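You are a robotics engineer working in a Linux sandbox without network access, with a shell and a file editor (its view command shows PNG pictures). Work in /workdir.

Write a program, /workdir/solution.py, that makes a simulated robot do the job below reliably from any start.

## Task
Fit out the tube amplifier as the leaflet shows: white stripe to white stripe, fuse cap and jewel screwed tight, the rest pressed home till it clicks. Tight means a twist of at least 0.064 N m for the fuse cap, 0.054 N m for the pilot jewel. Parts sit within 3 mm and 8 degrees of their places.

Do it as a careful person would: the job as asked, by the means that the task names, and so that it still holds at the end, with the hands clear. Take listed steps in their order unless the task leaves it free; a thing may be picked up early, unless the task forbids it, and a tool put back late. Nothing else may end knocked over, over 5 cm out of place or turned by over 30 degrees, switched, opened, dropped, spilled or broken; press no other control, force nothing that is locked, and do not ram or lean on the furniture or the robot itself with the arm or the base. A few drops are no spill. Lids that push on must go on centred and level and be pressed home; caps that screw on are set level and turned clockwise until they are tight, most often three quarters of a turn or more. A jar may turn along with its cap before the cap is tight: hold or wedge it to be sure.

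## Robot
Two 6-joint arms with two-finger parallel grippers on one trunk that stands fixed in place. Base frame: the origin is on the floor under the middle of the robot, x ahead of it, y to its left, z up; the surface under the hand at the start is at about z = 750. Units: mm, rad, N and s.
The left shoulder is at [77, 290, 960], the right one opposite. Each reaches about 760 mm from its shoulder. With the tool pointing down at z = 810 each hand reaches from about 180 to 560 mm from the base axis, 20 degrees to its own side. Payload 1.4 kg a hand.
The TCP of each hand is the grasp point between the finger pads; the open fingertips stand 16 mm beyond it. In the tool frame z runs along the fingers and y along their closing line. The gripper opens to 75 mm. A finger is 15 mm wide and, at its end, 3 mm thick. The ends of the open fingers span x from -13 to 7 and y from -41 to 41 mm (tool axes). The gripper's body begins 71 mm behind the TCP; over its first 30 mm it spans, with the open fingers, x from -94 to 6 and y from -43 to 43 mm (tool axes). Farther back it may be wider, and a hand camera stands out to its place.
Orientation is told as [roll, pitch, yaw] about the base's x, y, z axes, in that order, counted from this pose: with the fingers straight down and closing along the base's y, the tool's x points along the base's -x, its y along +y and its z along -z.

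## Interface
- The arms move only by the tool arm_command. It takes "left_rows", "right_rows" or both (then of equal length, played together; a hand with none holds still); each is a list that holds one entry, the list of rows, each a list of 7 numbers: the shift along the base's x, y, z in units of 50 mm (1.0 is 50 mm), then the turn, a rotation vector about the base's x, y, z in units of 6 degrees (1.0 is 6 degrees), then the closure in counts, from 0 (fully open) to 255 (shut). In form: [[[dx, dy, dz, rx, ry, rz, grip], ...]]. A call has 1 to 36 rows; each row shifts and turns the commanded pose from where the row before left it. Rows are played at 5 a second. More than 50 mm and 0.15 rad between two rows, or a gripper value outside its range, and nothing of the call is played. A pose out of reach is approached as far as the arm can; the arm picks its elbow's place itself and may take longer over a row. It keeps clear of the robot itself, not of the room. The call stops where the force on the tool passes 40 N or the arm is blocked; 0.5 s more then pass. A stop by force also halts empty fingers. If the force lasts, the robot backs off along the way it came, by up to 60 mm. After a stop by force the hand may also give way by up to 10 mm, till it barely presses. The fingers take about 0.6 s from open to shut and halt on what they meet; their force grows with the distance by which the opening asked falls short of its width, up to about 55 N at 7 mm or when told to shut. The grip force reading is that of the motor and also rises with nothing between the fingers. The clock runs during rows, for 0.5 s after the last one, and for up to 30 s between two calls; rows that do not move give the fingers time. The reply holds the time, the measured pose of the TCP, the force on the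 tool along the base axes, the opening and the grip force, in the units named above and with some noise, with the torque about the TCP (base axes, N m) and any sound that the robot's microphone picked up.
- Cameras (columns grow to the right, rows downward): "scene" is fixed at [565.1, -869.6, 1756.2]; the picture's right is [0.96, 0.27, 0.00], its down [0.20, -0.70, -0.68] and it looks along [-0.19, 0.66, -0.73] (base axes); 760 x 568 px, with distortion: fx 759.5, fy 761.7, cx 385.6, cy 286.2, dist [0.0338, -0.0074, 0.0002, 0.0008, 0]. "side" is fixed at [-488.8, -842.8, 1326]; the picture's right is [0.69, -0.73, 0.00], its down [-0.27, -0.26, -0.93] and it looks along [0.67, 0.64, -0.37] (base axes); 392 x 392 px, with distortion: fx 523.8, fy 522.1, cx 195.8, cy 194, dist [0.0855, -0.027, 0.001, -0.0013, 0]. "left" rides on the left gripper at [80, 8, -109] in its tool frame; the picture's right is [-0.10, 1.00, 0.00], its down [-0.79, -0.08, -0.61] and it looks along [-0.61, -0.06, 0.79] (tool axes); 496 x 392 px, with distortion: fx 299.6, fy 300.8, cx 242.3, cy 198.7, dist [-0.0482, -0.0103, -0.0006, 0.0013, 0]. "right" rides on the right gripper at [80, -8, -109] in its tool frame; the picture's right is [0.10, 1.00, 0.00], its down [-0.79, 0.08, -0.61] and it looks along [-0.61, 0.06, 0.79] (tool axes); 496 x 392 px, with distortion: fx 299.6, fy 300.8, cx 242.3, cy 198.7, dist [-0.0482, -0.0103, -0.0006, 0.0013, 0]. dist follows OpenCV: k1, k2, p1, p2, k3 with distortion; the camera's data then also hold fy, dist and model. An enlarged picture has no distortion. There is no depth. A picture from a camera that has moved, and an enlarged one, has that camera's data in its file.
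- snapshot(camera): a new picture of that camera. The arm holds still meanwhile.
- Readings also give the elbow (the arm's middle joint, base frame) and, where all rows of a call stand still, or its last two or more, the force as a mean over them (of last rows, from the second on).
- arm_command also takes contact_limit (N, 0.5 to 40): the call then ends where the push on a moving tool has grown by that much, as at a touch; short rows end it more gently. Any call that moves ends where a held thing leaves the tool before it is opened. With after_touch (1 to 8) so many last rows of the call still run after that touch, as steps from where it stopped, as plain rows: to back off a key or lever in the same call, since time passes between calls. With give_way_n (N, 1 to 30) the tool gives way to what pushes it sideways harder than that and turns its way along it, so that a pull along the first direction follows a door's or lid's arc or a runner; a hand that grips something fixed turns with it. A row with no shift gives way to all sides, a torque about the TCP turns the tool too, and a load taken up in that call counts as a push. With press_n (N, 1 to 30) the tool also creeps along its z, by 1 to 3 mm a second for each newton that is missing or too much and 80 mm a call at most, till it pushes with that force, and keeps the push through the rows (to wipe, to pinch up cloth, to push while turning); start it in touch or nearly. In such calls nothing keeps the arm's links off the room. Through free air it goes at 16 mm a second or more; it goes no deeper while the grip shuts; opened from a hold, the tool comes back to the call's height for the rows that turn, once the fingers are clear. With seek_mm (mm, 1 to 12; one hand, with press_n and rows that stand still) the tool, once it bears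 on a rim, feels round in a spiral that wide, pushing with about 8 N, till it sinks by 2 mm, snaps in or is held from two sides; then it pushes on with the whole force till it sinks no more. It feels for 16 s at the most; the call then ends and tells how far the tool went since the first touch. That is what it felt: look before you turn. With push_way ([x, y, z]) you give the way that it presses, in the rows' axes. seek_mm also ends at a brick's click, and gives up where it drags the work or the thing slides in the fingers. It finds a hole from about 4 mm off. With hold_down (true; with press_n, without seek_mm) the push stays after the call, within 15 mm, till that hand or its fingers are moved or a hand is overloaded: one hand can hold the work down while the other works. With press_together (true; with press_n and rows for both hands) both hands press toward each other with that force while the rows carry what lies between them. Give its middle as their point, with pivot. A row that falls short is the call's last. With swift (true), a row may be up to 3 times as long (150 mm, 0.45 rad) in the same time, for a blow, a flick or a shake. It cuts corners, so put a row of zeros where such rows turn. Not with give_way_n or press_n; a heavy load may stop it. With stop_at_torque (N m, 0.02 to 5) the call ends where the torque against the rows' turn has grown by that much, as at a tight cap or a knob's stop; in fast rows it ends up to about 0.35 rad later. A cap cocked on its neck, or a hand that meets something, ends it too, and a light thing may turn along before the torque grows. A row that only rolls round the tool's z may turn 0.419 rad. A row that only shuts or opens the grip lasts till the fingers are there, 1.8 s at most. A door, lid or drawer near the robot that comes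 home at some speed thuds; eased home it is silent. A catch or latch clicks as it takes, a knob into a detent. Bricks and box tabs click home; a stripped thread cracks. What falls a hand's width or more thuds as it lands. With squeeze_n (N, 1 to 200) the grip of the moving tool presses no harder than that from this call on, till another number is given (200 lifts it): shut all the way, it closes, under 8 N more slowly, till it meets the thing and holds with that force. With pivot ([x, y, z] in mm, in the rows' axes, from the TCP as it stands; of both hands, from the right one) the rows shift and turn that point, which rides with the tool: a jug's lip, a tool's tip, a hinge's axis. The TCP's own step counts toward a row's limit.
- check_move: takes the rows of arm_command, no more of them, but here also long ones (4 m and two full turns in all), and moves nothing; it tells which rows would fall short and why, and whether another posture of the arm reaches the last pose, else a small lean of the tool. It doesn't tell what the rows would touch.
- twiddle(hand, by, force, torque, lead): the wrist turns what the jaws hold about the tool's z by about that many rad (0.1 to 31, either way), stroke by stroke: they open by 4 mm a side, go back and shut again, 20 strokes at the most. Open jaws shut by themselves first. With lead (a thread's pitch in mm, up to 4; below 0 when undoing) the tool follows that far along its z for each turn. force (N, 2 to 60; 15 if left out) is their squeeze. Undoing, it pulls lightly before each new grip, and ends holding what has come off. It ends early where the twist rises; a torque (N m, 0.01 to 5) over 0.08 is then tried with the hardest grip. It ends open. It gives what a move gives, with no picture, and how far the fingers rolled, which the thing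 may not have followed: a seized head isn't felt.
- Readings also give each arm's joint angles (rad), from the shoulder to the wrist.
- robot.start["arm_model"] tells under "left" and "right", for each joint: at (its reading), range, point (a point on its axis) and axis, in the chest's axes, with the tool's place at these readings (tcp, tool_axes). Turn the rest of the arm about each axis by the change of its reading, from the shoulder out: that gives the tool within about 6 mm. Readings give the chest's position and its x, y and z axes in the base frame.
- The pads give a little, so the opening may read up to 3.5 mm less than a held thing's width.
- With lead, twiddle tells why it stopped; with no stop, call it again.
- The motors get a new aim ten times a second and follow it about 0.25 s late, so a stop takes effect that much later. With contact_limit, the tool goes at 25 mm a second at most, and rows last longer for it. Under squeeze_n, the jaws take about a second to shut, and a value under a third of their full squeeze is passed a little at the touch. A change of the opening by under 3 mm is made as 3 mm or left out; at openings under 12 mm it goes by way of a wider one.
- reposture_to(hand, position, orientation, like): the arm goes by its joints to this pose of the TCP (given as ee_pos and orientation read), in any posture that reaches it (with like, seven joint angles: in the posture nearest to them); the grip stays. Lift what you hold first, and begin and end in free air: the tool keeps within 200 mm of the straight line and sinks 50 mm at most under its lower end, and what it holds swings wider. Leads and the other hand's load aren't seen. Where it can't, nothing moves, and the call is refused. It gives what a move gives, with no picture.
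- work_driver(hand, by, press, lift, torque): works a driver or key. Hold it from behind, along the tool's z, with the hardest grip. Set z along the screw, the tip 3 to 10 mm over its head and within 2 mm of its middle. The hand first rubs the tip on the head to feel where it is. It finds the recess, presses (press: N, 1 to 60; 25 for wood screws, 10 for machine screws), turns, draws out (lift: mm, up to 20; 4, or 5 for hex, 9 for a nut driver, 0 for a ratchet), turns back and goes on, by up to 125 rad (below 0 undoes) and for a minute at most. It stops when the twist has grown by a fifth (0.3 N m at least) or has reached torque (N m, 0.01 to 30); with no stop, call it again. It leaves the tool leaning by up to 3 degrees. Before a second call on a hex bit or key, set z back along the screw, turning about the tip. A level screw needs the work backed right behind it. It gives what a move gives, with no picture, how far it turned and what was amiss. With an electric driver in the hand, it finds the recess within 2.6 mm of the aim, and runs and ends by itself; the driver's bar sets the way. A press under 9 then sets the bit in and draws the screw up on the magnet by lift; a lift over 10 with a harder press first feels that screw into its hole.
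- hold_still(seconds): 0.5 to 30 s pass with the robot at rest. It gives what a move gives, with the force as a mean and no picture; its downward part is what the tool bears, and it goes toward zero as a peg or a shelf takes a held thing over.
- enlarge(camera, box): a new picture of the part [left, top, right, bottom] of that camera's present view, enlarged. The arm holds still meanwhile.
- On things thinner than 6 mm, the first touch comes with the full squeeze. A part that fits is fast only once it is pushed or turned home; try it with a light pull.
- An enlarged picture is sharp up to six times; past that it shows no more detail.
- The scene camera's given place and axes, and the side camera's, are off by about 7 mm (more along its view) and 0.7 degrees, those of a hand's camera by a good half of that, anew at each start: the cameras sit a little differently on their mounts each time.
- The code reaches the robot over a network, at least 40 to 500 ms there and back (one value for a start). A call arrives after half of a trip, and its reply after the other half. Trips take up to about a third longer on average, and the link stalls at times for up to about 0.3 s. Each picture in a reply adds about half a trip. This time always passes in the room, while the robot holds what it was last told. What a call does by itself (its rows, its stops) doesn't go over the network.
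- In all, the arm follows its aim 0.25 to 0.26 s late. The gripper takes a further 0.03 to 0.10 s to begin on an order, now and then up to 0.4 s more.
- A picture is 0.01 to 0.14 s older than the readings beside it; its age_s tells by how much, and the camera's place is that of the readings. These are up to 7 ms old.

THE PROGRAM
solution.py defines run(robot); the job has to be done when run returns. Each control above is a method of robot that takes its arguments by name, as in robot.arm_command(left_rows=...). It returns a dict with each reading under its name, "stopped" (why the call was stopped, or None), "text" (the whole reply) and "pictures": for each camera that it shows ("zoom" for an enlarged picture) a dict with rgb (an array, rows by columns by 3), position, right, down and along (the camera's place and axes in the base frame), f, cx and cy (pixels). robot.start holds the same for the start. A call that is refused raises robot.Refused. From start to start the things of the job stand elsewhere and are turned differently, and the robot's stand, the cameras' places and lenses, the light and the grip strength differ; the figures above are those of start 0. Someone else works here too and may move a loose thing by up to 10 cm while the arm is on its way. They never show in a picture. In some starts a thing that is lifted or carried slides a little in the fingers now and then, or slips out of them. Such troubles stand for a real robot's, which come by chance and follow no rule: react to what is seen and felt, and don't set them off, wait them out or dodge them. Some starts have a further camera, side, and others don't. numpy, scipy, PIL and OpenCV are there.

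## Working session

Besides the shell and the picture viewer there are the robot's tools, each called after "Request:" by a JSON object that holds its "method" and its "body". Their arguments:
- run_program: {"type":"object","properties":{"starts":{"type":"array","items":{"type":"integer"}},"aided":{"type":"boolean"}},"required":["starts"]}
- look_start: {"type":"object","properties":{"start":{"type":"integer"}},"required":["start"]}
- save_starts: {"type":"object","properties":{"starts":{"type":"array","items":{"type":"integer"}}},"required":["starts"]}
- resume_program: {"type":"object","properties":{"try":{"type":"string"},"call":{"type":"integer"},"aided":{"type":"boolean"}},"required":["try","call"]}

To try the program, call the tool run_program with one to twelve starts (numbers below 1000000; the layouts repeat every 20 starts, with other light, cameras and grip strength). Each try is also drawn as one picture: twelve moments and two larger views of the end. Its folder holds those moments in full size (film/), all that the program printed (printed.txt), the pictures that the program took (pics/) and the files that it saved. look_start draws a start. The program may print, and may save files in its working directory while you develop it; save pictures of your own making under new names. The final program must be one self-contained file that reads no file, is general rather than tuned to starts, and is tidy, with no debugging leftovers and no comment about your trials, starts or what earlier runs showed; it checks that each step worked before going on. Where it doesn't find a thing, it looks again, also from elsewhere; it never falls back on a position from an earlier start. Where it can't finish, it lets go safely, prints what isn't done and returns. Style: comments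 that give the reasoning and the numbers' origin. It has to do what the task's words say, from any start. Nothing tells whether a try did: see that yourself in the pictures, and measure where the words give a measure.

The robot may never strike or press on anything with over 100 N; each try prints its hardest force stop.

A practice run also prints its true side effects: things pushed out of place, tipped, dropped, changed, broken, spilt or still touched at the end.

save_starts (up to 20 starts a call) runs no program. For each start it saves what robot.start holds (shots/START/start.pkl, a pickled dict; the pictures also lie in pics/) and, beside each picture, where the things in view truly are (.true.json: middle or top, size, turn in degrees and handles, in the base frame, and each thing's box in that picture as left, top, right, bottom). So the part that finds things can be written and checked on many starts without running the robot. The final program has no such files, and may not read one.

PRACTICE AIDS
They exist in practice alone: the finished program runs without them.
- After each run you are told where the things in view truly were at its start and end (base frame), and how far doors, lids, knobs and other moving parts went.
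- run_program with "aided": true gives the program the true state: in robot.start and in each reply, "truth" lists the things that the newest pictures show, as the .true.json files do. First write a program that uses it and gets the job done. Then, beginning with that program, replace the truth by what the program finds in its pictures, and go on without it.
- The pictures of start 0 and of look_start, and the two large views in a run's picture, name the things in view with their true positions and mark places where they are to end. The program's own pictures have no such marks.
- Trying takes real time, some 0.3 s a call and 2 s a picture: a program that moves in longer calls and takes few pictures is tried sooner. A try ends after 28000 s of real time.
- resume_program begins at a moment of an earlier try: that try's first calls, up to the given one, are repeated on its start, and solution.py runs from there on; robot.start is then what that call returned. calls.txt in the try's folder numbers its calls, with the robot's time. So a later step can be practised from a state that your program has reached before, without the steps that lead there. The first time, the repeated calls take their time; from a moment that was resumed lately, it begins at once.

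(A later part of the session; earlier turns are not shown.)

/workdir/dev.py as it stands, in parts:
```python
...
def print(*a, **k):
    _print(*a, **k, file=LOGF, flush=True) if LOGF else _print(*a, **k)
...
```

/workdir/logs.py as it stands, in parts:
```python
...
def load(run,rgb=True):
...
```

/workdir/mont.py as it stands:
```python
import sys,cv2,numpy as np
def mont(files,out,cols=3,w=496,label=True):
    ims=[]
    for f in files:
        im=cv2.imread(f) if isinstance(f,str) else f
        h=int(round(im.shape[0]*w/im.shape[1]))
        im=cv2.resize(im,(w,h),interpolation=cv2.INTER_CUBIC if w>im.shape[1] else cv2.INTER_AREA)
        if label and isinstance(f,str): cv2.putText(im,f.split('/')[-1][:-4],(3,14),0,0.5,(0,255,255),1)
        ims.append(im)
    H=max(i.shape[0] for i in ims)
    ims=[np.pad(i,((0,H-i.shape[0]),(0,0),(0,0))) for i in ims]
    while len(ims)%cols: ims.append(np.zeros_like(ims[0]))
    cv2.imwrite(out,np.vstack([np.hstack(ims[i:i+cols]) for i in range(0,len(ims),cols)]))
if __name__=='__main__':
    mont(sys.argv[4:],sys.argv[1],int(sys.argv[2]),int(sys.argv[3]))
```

```bash
cd /workdir; cat dev.py exp_parts.py; cat logs.py calls.py
```

```text
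# ======================= development only =======================
import pickle, os, time, traceback
np.set_printoptions(precision=2, suppress=True, linewidth=200)
class Rec:
    def __init__(s, robot):
        s.robot = robot; s.start = robot.start; s.log = []; s.Refused = robot.Refused
    def __getattr__(s, name):
        def f(**kw):
            t = time.time(); r = getattr(s.robot, name)(**kw); r['real'] = time.time() - t
            for p in r.get('pictures', {}).values(): p['n'] = len(s.log) + 1
            s.log.append((name, kw, r)); return r
        return f
    def save(s):
        L = [(n, kw, {k: ({c: {a: b for a, b in p.items() if a != 'rgb'} for c, p in v.items()} if k == 'pictures' else v) for k, v in r.items()}) for n, kw, r in s.log]
        pickle.dump((s.start, L), open('log.pkl', 'wb'))
REC = None
_print = print; LOGF = None
def print(*a, **k):
    _print(*a, **k, file=LOGF, flush=True) if LOGF else _print(*a, **k)
def deg(step): return np.r_[step[:3], np.degrees(step[3:])]
OVER = [0]
def overlay(views, placing, tag, out='.'):
    ims = []
    for pic, pts, ways in views:
        im = cv2.resize(np.clip(pic.rgb[..., ::-1], 0, 255).astype(np.uint8), None, fx=1.5, fy=1.5, interpolation=cv2.INTER_CUBIC)
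        for u in pic.project(carry(placing, pts)):
            cv2.circle(im, tuple(np.round(((u + .5) * 1.5 - .5) * 16).astype(int)), 12, (0, 255, 0), -1, cv2.LINE_AA, 4)
        ims.append(im)
    H = max(i.shape[0] for i in ims)
    ims = [np.pad(i, ((0, H - i.shape[0]), (0, 0), (0, 0))) for i in ims][:4]
    OVER[0] += 1
    cv2.imwrite(f'{out}/ov{OVER[0]:03d}_{tag}.jpg', np.hstack(ims), [cv2.IMWRITE_JPEG_QUALITY, 88])
_fit = fit
OUT = '.'; VERB = True; DRAW = True
def fit(edges_in_view, guess, covariance, coarse=True):
    import sys
    t = time.time(); r = _fit(edges_in_view, guess, covariance, coarse)
    who = sys._getframe(1).f_code.co_name + '/' + sys._getframe(2).f_code.co_name
    placing = guess @ moved(np.eye(4), r.step)
    if DRAW: overlay(edges_in_view(placing), placing, who.replace('/', '-'), OUT)
    sd = deg(np.sqrt(np.diag(inv(r.information + inv(covariance)))))
    if VERB: print(f'   fit ov{OVER[0]:03d} #{len(REC.log) if REC else 0} {who} step {deg(r.step)} sd {sd} share {r.share:.2f} n {r.count} {time.time() - t:.1f}s')
    return r
def show(h, tag=''):
    r = h.reply; T = h.tool
    e = np.degrees(Rotation.from_matrix(T[:3, :3] @ FINGERS_DOWN).as_euler('xyz'))
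    print(f"#{len(REC.log)} {tag} t {r['time_s']} tool {T[:3, 3]} {e} F {h.reading('force')} T {h.reading('wrist_torque')} op {h.reading('opening')} gf {h.reading('gripper_force')} {r['stopped'] or ''}")
def said(h):
    print('   SAID:', ' | '.join(l for l in h.reply['text'].split('\n') if not l.startswith(('left_', 'right_', 'chest', 'time_s'))))
TRUE_PARTS = [('fuse', 388, 195), ('fuse cap', 328, 195), ('jewel', 328, 257)] + [('knob', 328, y) for y in (-235, -297, -359)] + \
    [('preamp tube', 392, y) for y in (-235, -297, -359)] + [('shield', 456, y) for y in (-235, -297, -359)] + \
    [('power tube', 454, 257), ('power tube', 454, 319), ('filter can', 388, 319), ('rectifier', 454, 195)]
def true_bench():
    b = Bench(pose((392, -20, 759.8))); parts = []
    for k, x, y in TRUE_PARTS:
        t = Thing(SHAPES[k], pose((x - 392, y + 20, 0))); t.kind = k; parts.append(t); b.things.append(t)
        if k in RINGS: b.things.append(Thing(RINGS[k], t.pose.copy()))
    return b, parts
def run(robot):
    global REC, LOGF
    LOGF = open('dev.txt', 'w')
    REC = Rec(robot)
    t0 = time.time()
    try: main(REC)
    except Exception: print(traceback.format_exc()); _print(traceback.format_exc()[-600:])
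    finally: REC.save(); print('real time', round(time.time() - t0), 'in calls', round(sum(l[2]['real'] for l in REC.log)))
def attitude(tilt,yaw): return Rotation.from_euler('xyz',[0,-tilt,yaw],degrees=True).as_matrix()@FINGERS_DOWN
def grasp(p,tilt,yaw):
    A=attitude(tilt,yaw);g=pose((0,0,0),A)@pose((0,0,-8));low=carry(g,[(6,0,16),(-5,0,16)])[:,2].min();return pose(p-low*UP)@g
TIPS={'fuse':24,'fuse cap':7,'jewel':4,'knob':4,'preamp tube':28,'shield':36,'power tube':55,'rectifier':55,'filter can':52}
SQ={'fuse':25,'fuse cap':15,'jewel':15,'knob':40,'preamp tube':30,'shield':30,'power tube':40,'rectifier':40,'filter can':40}
J=[(0,'fuse holder',2),(1,'fuse holder',12),(2,'pilot lamp',0),(3,'volume',2),(4,'treble',2),(5,'bass',2),(6,'V3',2.7),(7,'V2',2.7),(8,'V1',2.7),(9,'V3',0),(10,'V2',0),(11,'V1',0),(12,'outer black socket',0),(13,'inner black socket',0),(14,'blue socket',0),(15,'brown socket',0)]
def choose(h,p,s,seat):
    b=h.bench;pts=gripper(2*p.shape.radius+16);best=None;scr=p.kind in('fuse cap','jewel')
    for tilt in ((0,) if scr else (10,15,20,25,30,35)):
        for yaw in range(-90,61,15):
            g=grasp(p.pose[:3,3]+TIPS[p.kind]*UP,tilt,yaw);q=grasp(s.pose[:3,3]+(seat+TIPS[p.kind])*UP,tilt,yaw)
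            top=max(125,q[2,3]+30) if p.shape.height<70 else q[2,3]-45+130
            cost=sum(np.exp(-b.gaps(carry(x,pts),[p])/3).sum() for x in (g,q))*10+abs(tilt-18)*.02+abs(yaw)*.006
            if best and cost>best[0]: continue
            room=min(h.linkage.solve(x)[1] for x in (g,q,pose((0,0,top-g[2,3]))@g,pose((0,0,top-q[2,3]))@q))
            cost+=20*max(0,.3-room)
            if best is None or cost<best[0]: best=(cost,tilt,yaw,g)
    print('CHOSE',p.kind,best[:3]);return best[3]
def pick(h,part,g):
    b=h.bench;mid=part.pose[:3,3]+part.shape.height/2*UP;W=part.shape.height*.8+40
    h.set_opening(2*part.shape.radius+16)
    above=raised(g,part.shape.height-TIPS[part.kind]+12)
    h.travel(raised(above,15));h.look()
    h.go(above,2);pics=h.look(mid,W);show(h,'hover')
    h.go(above,1.5)
    h.go(g,1.2,speed=60);show(h,'down');h.look(mid,W);print('miss',deg(change(h.tool,g)))
    h.go(g,1.2,speed=60)
    h.set_opening(0,squeeze_n=SQ[part.kind]);show(h,'shut')
    pics=h.look(mid,W)
    b.things.remove(part);h.held=Thing(part.shape,inv(h.tool)@part.pose);print('in hand',h.held.pose[:3,3])
    h.play(h.rows(np.r_[0,0,35,0,0,0],60,1));show(h,'lifted')
    h.look((h.tool@h.held.pose)[:3,3]+part.shape.height/2*UP,W)
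def hover(h,sock,z):
    g=pose(sock.pose[:3,3]+z*UP)@inv(h.held.pose);c=sock.pose[:3,3]+z*UP
    h.travel(raised(g,15));h.look()
    h.go(raised(g,8),1.5)
    for i in range(2):
        h.look(c,70);print('miss',deg(change(h.tool,g)))
        h.go(g,.7,speed=40,tries=4)
    h.look(c,70);print('miss',deg(change(h.tool,g)))
def press(h,n,rows=8,**kw):
    h.play([[0.]*6+[h.closure]]*rows,press_n=n,push_way=[0,0,-1],**kw);show(h,f'press {n}');said(h)
    print('   part',(h.tool@h.held.pose)[:3,3],(h.tool@h.held.pose)[:3,2])
def torque(h,n=3):
    T=[]
    for i in range(n): h.play(h.rows(np.zeros(6)));T.append(np.r_[h.reading('force'),h.reading('wrist_torque')])
    return np.mean(T,0)
def screw(h,p,s):
    c=s.pose[:3,3];z=(h.tool@h.held.pose)[2,3];total=0
    yaw=lambda:np.degrees(Rotation.from_matrix(h.tool[:3,:3]@FINGERS_DOWN).as_euler('xyz'))[2]
    at=lambda y,dz=0:pose((c[0],c[1],z+TIPS[p.kind]+16+dz),attitude(0,y))
    def roll(y1,per,**kw):
        y0=yaw();n=int(np.ceil(abs(y1-y0)/per));prev=h.read;rows=[]
        for y in np.linspace(y0,y1,n+1)[1:]:
            nxt=moved(h.read,h.miss(at(y)));st=change(prev,nxt);prev=nxt;rows+=h.rows(st,1e4)
        h.play(rows,**kw)
    for stroke in range(12):
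        y=yaw();roll(-100,8,stop_at_torque=.08);total+=y-yaw();show(h,f'stroke total {total:.0f}');said(h)
        if h.reply['stopped']:
            print(torque(h));h.look(c+15*UP,70)
            for sq in (15,30,55):
                h.set_opening(0,squeeze_n=sq)
                for i in range(5):
                    h.play(h.rows(np.r_[0,0,0,0,0,-np.radians(4)]));show(h,f'on {sq}');said(h);print(torque(h,2))
                h.look(c+15*UP,70)
            return
        h.set_opening(2*p.shape.radius+12);held=h.held;h.held=None
        if stroke==0: h.look()
        roll(55,8)
        if stroke%3==0: h.look(c+15*UP,70)
        h.go(at(55),1.2)
        h.set_opening(0,squeeze_n=15);h.held=held;show(h,'regrip')
def job(h,p,s,seat):
    print('=====',p.kind);h.play(h.rows(np.zeros(6)))
    pick(h,p,choose(h,p,s,seat));k=p.kind
    hover(h,s,{'fuse cap':38,'shield':64}.get(k,s.shape.height+4));c=s.pose[:3,3]+12*UP
    def lk(): h.look(c,80);print('   part',(h.tool@h.held.pose)[:3,3],(h.tool@h.held.pose)[:3,2])
    if k in('fuse cap','jewel'):
        press(h,3,15);lk()
        screw(h,p,s)
    else:
        for n in (3,10,15,20,25,30):
            press(h,n,15 if n==3 else 6)
            if n==3: lk()
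            if 'heard' in h.reply['text']: break
        lk();press(h,1,8)
    h.set_opening(2*p.shape.radius+14);show(h,'open');h.held=None
    p.pose=raised(s.pose,seat);h.bench.things.append(p)
    h.play(h.rows(np.r_[0,0,p.shape.height-TIPS[k]+20,0,0,0],60,1));h.look(c+p.shape.height/3*UP,p.shape.height+40)
PARK={'left':pose((-92,350,220),attitude(15,0)),'right':pose((-92,-310,220),attitude(15,0))}
def main(robot):
    b,parts=true_bench();L,R=Hand(robot,b,'left'),Hand(robot,b,'right')
    for h in (L,R):
        h.play(h.rows(np.zeros(6)))
        if (h is R)==os.getcwd().endswith('12'): h.calibrate();h.look()
        h.go(PARK[h.side],20)
    last=None
    for i,sn,seat in J:
        if i not in {10:(1,),11:(2,),12:(3,6,9),13:(12,14,15)}[int(os.getcwd().split('start')[-1])]: continue
        p=parts[i];h=L if p.pose[1,3]>0 else R
        if last and last is not h: last.travel(PARK[last.side])
        last=h
        try: job(h,p,SOCKETS[sn],seat)
        except Trouble as e:
            print('TROUBLE',e);said(h);return
    last.travel(PARK[last.side])
import pickle,glob,cv2,sys,numpy as np
from mont import mont
def load(run,rgb=True):
    run,_,st=str(run).partition(':');d=sorted(glob.glob(f'/workdir/runs/{int(run):03d}_start{st or chr(42)}'))[0]
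    start,L=pickle.load(open(d+'/log.pkl','rb'))
    F=sorted([f for f in glob.glob(d+'/pics/*.png') if not f.split('/')[-1].startswith('000')],key=lambda f:int(f.split('/')[-1].split('_')[0]));k=0
    for n,kw,r in L:
        for p in r.get('pictures',{}).values():
            if n in('snapshot','enlarge'):
                p['file']=F[k];k+=1
                if rgb: p['rgb']=cv2.imread(p['file'])[...,::-1].copy()
    return start,L
if __name__=='__main__':
    # logs.py run cols width n1 n2 ...  (nearest picture at or before my call number)
    s,L=load(sys.argv[1],False);ims=[]
    for a in sys.argv[4:]:
        n=int(a)
        while not L[n-1][2].get('pictures') or L[n-1][0] not in('snapshot','enlarge'): n-=1
        im=cv2.imread(list(L[n-1][2]['pictures'].values())[0]['file']);cv2.putText(im,str(n),(3,18),0,.7,(0,255,255),2);ims.append(im)
    mont(ims,'/workdir/tmp/a.png',int(sys.argv[2]),int(sys.argv[3]))
import sys,numpy as np
from logs import load
s,L=load(sys.argv[1],False);a,b=int(sys.argv[2]),int(sys.argv[3])
for i in range(a,b+1):
    n,kw,r=L[i-1]
    if 'left_ee_pos' not in r: continue
    h='left' if 'left_rows' in kw or kw.get('hand')=='left' else 'right';rows=np.array(kw.get(h+'_rows',[[[0]*7]])[0])
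    extra=[l for l in r['text'].split('\n') if not l.startswith(('left','right','chest','time_s'))]
    print(i,f"{r['time_s']} re{r.get('real',0):.1f} n{len(rows)}",np.round(rows.sum(0)[:3]*50,1),np.round(rows.sum(0)[3:6]*6,1),int(rows[-1,6]),{k:v for k,v in kw.items() if 'rows' not in k and k!='push_way'} or '',r[h+'_ee_pos'],r[h+'_force'],r[h+'_opening'],' '.join(extra)[:230])
```

View /workdir/start0/pics/000_scene.png

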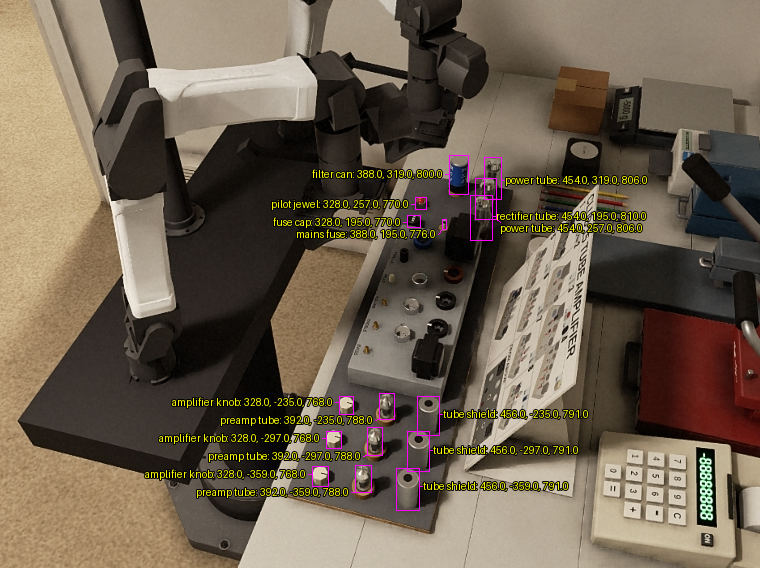

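```bash
cd /workdir; ls runs runs/011_start12 | head -80; ls runs/011_start12/pics | head; ls shots/0 shots/0/pics; python3 -c "
import json;d=json.load(open('shots/0/pics/000_scene.true.json'));print(json.dumps(d)[:3000])"; cat mont.py
```

```text
runs:
002_start11
003_start8
004_start10
005_start10
006_start10
007_start10
008_start10
009_start10
010_start10
011_start10
011_start11
011_start12
011_start13
012_start0
012_start1
012_start2
012_start3

runs/011_start12:
calls.txt
film
film.png
log.pkl
ov001_calibrate-main.jpg
ov002_place_camera-look.jpg
ov003_place_camera-look.jpg
ov004_place_camera-look.jpg
ov005_place_camera-look.jpg
ov006_place_camera-look.jpg
ov007_place_camera-look.jpg
ov008_place_camera-look.jpg
ov009_place_camera-look.jpg
ov010_place_camera-look.jpg
ov011_place_camera-look.jpg
ov012_place_camera-look.jpg
ov013_place_camera-look.jpg
ov014_place_camera-look.jpg
ov015_place_camera-look.jpg
ov016_place_camera-look.jpg
ov017_place_camera-look.jpg
ov018_place_camera-look.jpg
ov019_place_camera-look.jpg
ov020_place_camera-look.jpg
ov021_place_camera-look.jpg
ov022_place_camera-look.jpg
ov023_place_camera-look.jpg
ov024_place_camera-look.jpg
ov025_place_camera-look.jpg
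ov026_place_camera-look.jpg
ov027_place_camera-look.jpg
ov028_place_camera-look.jpg
ov029_place_camera-look.jpg
ov030_place_camera-look.jpg
ov031_place_camera-look.jpg
ov032_place_camera-look.jpg
ov033_place_camera-look.jpg
ov034_place_camera-look.jpg
ov035_place_camera-look.jpg
ov036_place_camera-look.jpg
ov037_place_camera-look.jpg
ov038_place_camera-look.jpg
pics
printed.txt
solution.py
000_left.json
000_left.png
000_right.json
000_right.png
000_scene.json
000_scene.png
000_side.json
000_side.png
006_right.json
006_right.png
shots/0:
pics
start.pkl

shots/0/pics:
000_left.json
000_left.png
000_left.true.json
000_right.json
000_right.png
000_right.true.json
000_scene.json
000_scene.png
000_scene.true.json
000_side.json
000_side.png
000_side.true.json
{"time_s": 0.0, "things": [{"name": "mains fuse", "centre": [388.0, 195.0, 776.0], "size": [6.0, 6.0, 32.0], "yaw": -90.0, "tilt": 0, "foot_top_z": [760.0, 792.0], "box": [442, 219, 446, 229]}, {"name": "fuse cap", "centre": [328.0, 195.0, 770.0], "size": [24.0, 24.0, 21.0], "yaw": -90.0, "tilt": 0, "foot_top_z": [760.0, 781.0], "box": [407, 215, 420, 227]}, {"name": "pilot jewel", "centre": [328.0, 257.0, 770.0], "size": [19.0, 19.0, 20.0], "yaw": -90.0, "tilt": 0, "foot_top_z": [760.0, 780.0], "box": [415, 197, 426, 209]}, {"name": "amplifier knob", "centre": [328.0, -235.0, 768.0], "size": [22.0, 22.0, 17.0], "yaw": -90.0, "tilt": 0, "foot_top_z": [760.0, 777.0], "box": [339, 396, 353, 414]}, {"name": "amplifier knob", "centre": [328.0, -297.0, 768.0], "size": [22.0, 22.0, 17.0], "yaw": -90.0, "tilt": 0, "foot_top_z": [760.0, 777.0], "box": [326, 431, 341, 448]}, {"name": "amplifier knob", "centre": [328.0, -359.0, 768.0], "size": [22.0, 22.0, 17.0], "yaw": -90.0, "tilt": 0, "foot_top_z": [760.0, 777.0], "box": [312, 466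, 328, 486]}, {"name": "preamp tube", "centre": [392.0, -235.0, 788.0], "size": [22.0, 22.0, 57.0], "yaw": -90.0, "tilt": 0, "foot_top_z": [760.0, 817.0], "box": [379, 393, 394, 419]}, {"name": "preamp tube", "centre": [392.0, -297.0, 788.0], "size": [22.0, 22.0, 57.0], "yaw": -90.0, "tilt": 0, "foot_top_z": [760.0, 817.0], "box": [367, 427, 382, 455]}, {"name": "preamp tube", "centre": [392.0, -359.0, 788.0], "size": [22.0, 22.0, 57.0], "yaw": -90.0, "tilt": 0, "foot_top_z": [760.0, 817.0], "box": [355, 465, 371, 492]}, {"name": "tube shield", "centre": [456.0, -235.0, 791.0], "size": [29.0, 29.0, 63.0], "yaw": -90.0, "tilt": 0, "foot_top_z": [760.0, 823.0], "box": [417, 396, 439, 435]}, {"name": "tube shield", "centre": [456.0, -297.0, 791.0], "size": [29.0, 29.0, 63.0], "yaw": -90.0, "tilt": 0, "foot_top_z": [760.0, 823.0], "box": [407, 431, 429, 471]}, {"name": "tube shield", "centre": [456.0, -359.0, 791.0], "size": [29.0, 29.0, 63.0], "yaw": -90.0, "tilt": 0, "foot_top_z": [760.0, 823.0], "box": [396, 468, 419, 510]}, {"name": "rectifier tube", "centre": [454.0, 195.0, 810.0], "size": [40.0, 40.0, 100.0], "yaw": -90.0, "tilt": 0, "foot_top_z": [760.0, 860.0], "box": [470, 195, 492, 240]}, {"name": "power tube", "centre": [454.0, 257.0, 806.0], "size": [32.0, 32.0, 92.0], "yaw": -90.0, "tilt": 0, "foot_top_z": [760.0, 852.0], "box": [475, 178, 496, 219]}, {"name": "power tube", "centre": [454.0, 319.0, 806.0], "size": [32.0, 32.0, 92.0], "yaw": -90.0, "tilt": 0, "foot_top_z": [760.0, 852.0], "box": [484, 157, 501, 199]}, {"name": "filter can", "centre": [388.0, 319.0, 800.0], "size": [35.0, 35.0, 80.0], "yaw": -90.0, "tilt": 0, "foot_top_z": [760.0, 840.0], "box": [449, 155, 468, 194]}]}
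import sys,cv2,numpy as np
def mont(files,out,cols=3,w=496,label=True):
    ims=[]
    for f in files:
        im=cv2.imread(f) if isinstance(f,str) else f
        h=int(round(im.shape[0]*w/im.shape[1]))
        im=cv2.resize(im,(w,h),interpolation=cv2.INTER_CUBIC if w>im.shape[1] else cv2.INTER_AREA)
        if label and isinstance(f,str): cv2.putText(im,f.split('/')[-1][:-4],(3,14),0,0.5,(0,255,255),1)
        ims.append(im)
    H=max(i.shape[0] for i in ims)
    ims=[np.pad(i,((0,H-i.shape[0]),(0,0),(0,0))) for i in ims]
    while len(ims)%cols: ims.append(np.zeros_like(ims[0]))
    cv2.imwrite(out,np.vstack([np.hstack(ims[i:i+cols]) for i in range(0,len(ims),cols)]))
if __name__=='__main__':
    mont(sys.argv[4:],sys.argv[1],int(sys.argv[2]),int(sys.argv[3]))
```

```bash
cd /workdir; for r in 009_start10 010_start10 011_start10 011_start11 011_start12 011_start13; do echo == $r; grep -E "=====|CHOSE|hover|shut|lifted|open |press 3" runs/$r/printed.txt | cut -c1-60 | tr '\n' ';' | cut -c1-1500; echo; done
```

```text
== 009_start10
===== fuse;CHOSE fuse (np.float64(1.8666345902583292), 30, 0);#40 hover t 48.9 tool [ -4.67 214.84  58.18] [  0.29 -30.14 ;#49 shut t 63.6 tool [ -8.83 214.58  39.48] [ -0.05 -29.51  ;#53 lifted t 68.7 tool [-10.69 215.54  70.08] [  0.11 -29.14;#73 press 3 t 94.7 tool [-53.27  79.48  85.34] [ -0.17 -29.6;#83 open t 109.3 tool [-53.07  78.46  84.61] [ -0.25 -29.94 ;===== fuse cap;CHOSE fuse cap (np.float64(2.1615498681769956), 0, 60);#97 hover t 126.4 tool [-63.7  214.74  49.96] [ 0.15 -0.02 6;#102 shut t 135.5 tool [-64.39 214.99  21.44] [ 0.36  0.33 6;#106 lifted t 140.5 tool [-66.47 215.53  52.77] [ 0.81  0.6 ;#126 press 3 t 166.2 tool [-48.07  79.74  85.01] [ 0.45  0.3;#134 twiddle t 233.8 tool [-65.21  77.78  72.29] [  -1.39   ;   SAID: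 fingers rolled: 0.035 | strokes: 2 | stopped: the g;#138 open t 238.5 tool [-66.05  76.92  72.33] [  -1.49   -2.;===== jewel;CHOSE jewel (np.float64(6.305697252146571), 0, -75);#153 hover t 257.3 tool [-65.18 278.16  47.11] [ -0.07   0.1;#161 shut t 270.6 tool [-64.08 277.7   19.62] [  0.1   -0.06;#165 lifted t 275.7 tool [-66.54 278.84  51.23] [ -0.29   0.;#192 press 3 t 311.8 tool [-55.94  27.    66.26] [ -0.06   0;#204 open t 431.7 tool [-62.2   27.22  64.65] [  -3.15    1.;

== 010_start10
===== fuse;CHOSE fuse (np.float64(1.8666345902583292), 30, 0);#42 hover t 52.2 tool [ -4.04 214.18  58.98] [  0.48 -29.81 ;#52 shut t 68.2 tool [ -6.94 213.71  41.14] [ -0.03 -30.03  ;#56 lifted t 73.5 tool [ -7.48 214.83  74.48] [  0.2  -29.46;#76 press 3 t 99.8 tool [-50.49  79.55  85.98] [  0.15 -30.0;#85 press 30 t 115.8 tool [-50.38  79.95  79.56] [  0.94 -31;#90 open t 123.5 tool [-49.35  82.68  85.65] [  1.37 -30.87 ;===== fuse cap;CHOSE fuse cap (np.float64(2.1615498681769956), 0, 60);#104 hover t 141.0 tool [-63.64 214.4   48.85] [-0.18  0.14 ;#109 shut t 149.7 tool [-65.   215.58  22.27] [ 0.35  0.5  5;#113 lifted t 154.8 tool [-67.22 216.18  53.2 ] [ 0.78  0.53;#135 press 3 t 183.3 tool [-49.33  79.33  88.26] [ 0.01  0.5;#427 open t 591.6 tool [-48.77  81.37  84.27] [0.75 0.59 5.0;===== jewel;CHOSE jewel (np.float64(6.305697252146571), 0, -75);#442 hover t 610.5 tool [-65.09 277.33  47.5 ] [  0.15  -0.1;#448 shut t 620.4 tool [-63.89 277.76  19.5 ] [ -0.15   0.28;#452 lifted t 625.7 tool [-64.31 278.79  51.68] [ -0.55   0.;#481 press 3 t 664.9 tool [-56.32  26.54  65.61] [ -0.07   0;#573 open t 787.9 tool [-56.    26.24  62.9 ] [0.29 0.36 4.6;

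== 011_start10
===== fuse cap;CHOSE fuse cap (np.float64(2.130149529552397), 0, 60);#27 hover t 35.3 tool [-60.46 212.25  48.01] [ 0.03  0.23 59;#36 shut t 49.6 tool [-65.43 215.93  21.39] [ 0.25  0.18 60.;#40 lifted t 54.3 tool [-67.13 216.11  52.8 ] [ 0.58  0.23 6;#66 press 3 t 88.2 tool [-48.34  80.46  86.81] [-0.21  0.07 ;#181 open t 299.7 tool [-45.33  80.65  91.35] [-0.19  5.56 -;

== 011_start11
===== jewel;CHOSE jewel (np.float64(6.311826088184579), 0, -75);#25 hover t 26.0 tool [-65.55 280.08  48.12] [ -0.31   0.   ;#35 shut t 37.8 tool [-63.51 276.92  19.73] [ -0.13  -0.02 -;#39 lifted t 41.1 tool [-64.67 277.02  52.48] [ -0.72   0.09;#63 press 3 t 64.7 tool [-54.91  24.9   66.64] [ -0.3   -0.1;#168 open t 210.4 tool [-55.76  25.79  66.42] [   0.63   -1.;

== 011_start12
===== knob;CHOSE knob (np.float64(4.2992578043188425), 20, 15);#25 hover t 33.5 tool [ -65.24 -215.27   45.08] [  0.05 -19.;#36 shut t 51.3 tool [ -66.4  -216.18   20.98] [ -0.05 -19.9;#40 lifted t 56.3 tool [ -68.27 -216.28   53.98] [ -0.12 -19;#66 press 3 t 92.3 tool [-56.39 -30.45  67.25] [  0.45 -20.8;#74 press 30 t 106.6 tool [-55.49 -31.05  63.77] [  0.31 -21;#79 open t 114.3 tool [-55.14 -30.62  67.34] [  0.21 -21.16 ;===== preamp tube;CHOSE preamp tube (np.float64(0.14100056208703135), 20, 0);#94 hover t 132.6 tool [  -3.81 -214.99   84.06] [  0.28 -20;#105 shut t 150.7 tool [  -3.2  -215.59   45.14] [ -0.24 -19;#109 lifted t 155.8 tool [  -4.6  -215.13   76.42] [ -0.3  -;#138 press 3 t 196.8 tool [-10.78  30.47  93.21] [  0.06 -19;#150 open t 216.7 tool [-10.92  31.15  76.1 ] [ -0.18 -20.56;===== shield;CHOSE shield (np.float64(0.4626074384414063), 20, 15);#165 hover t 236.4 tool [  61.94 -215.69   90.72] [  0.1  -2;#170 shut t 245.9 tool [  60.73 -216.93   50.87] [ -0.   -19;#174 lifted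 t 250.8 tool [  57.37 -217.76   79.93] [  0.   -;#200 press 3 t 287.9 tool [-12.14  27.76 117.54] [ -0.02 -19;#208 press 30 t 302.3 tool [ -6.34  30.13 103.51] [  0.54 -2;#213 open t 309.9 tool [-11.08  27.79  73.52] [ -0.58 -20.52;

== 011_start13
===== power tube;CHOSE power tube (np.float64(0.7048237964262636), 30, -75);#27 hover t 34.7 tool [ 62.46 279.69 120.73] [ -0.04 -30.37 ;#36 shut t 48.0 tool [ 61.54 281.25  72.76] [  0.28 -29.79 -;#40 lifted t 52.3 tool [ 60.03 280.79 102.28] [ -0.53 -29.66;#67 press 3 t 87.4 tool [ 48.37 -62.77 127.04] [  1.39 -31.9;#75 press 30 t 100.3 tool [ 81.94 -79.29  63.2 ] [  8.97 -38;#80 open t 107.0 tool [ 85.   -77.7   68.11] [ 10.31 -39.23 ;===== filter can;CHOSE filter can (np.float64(0.04558092610810843), 20, 0);#97 hover t 128.7 tool [ -8.06 339.82 107.46] [  0.02 -20.12;#105 shut t 140.7 tool [ -6.99 338.03  68.49] [ -0.19 -19.83;#109 lifted t 145.0 tool [-10.44 338.96  98.09] [ -0.68 -18.;#136 press 3 t 178.9 tool [-28.16 130.7  114.63] [ -0.87 -20;#147 open t 195.1 tool [-28.71 129.89 115.81] [ -1.01 -20.89;===== rectifier;CHOSE rectifier (np.float64(0.5328837707307286), 20, -75);#162 hover t 213.2 tool [ 61.38 217.89 127.73] [ -0.17 -20.3;#170 shut t 225.2 tool [ 62.07 218.18  73.92] [  0.41 -19.74;#174 lifted t 229.6 tool [ 60.   217.91 105.73] [ -0.04 -19.;#203 press 3 t 266.1 tool [ 44.11  64.41 119.98] [  0.35 -19;#215 open t 283.7 tool [42.95 65.47 98.86] [  0.45 -20.13 -7;
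```

```bash
cd /workdir; python3 logs.py 11:12 4 450 24 38 43 65 93 108 112 137 164 173 177 199 && cp tmp/a.png tmp/b.png; python3 logs.py 11:13 4 450 26 39 43 66 96 108 112 135 161 173 177 202
```

```text
(no output)
```

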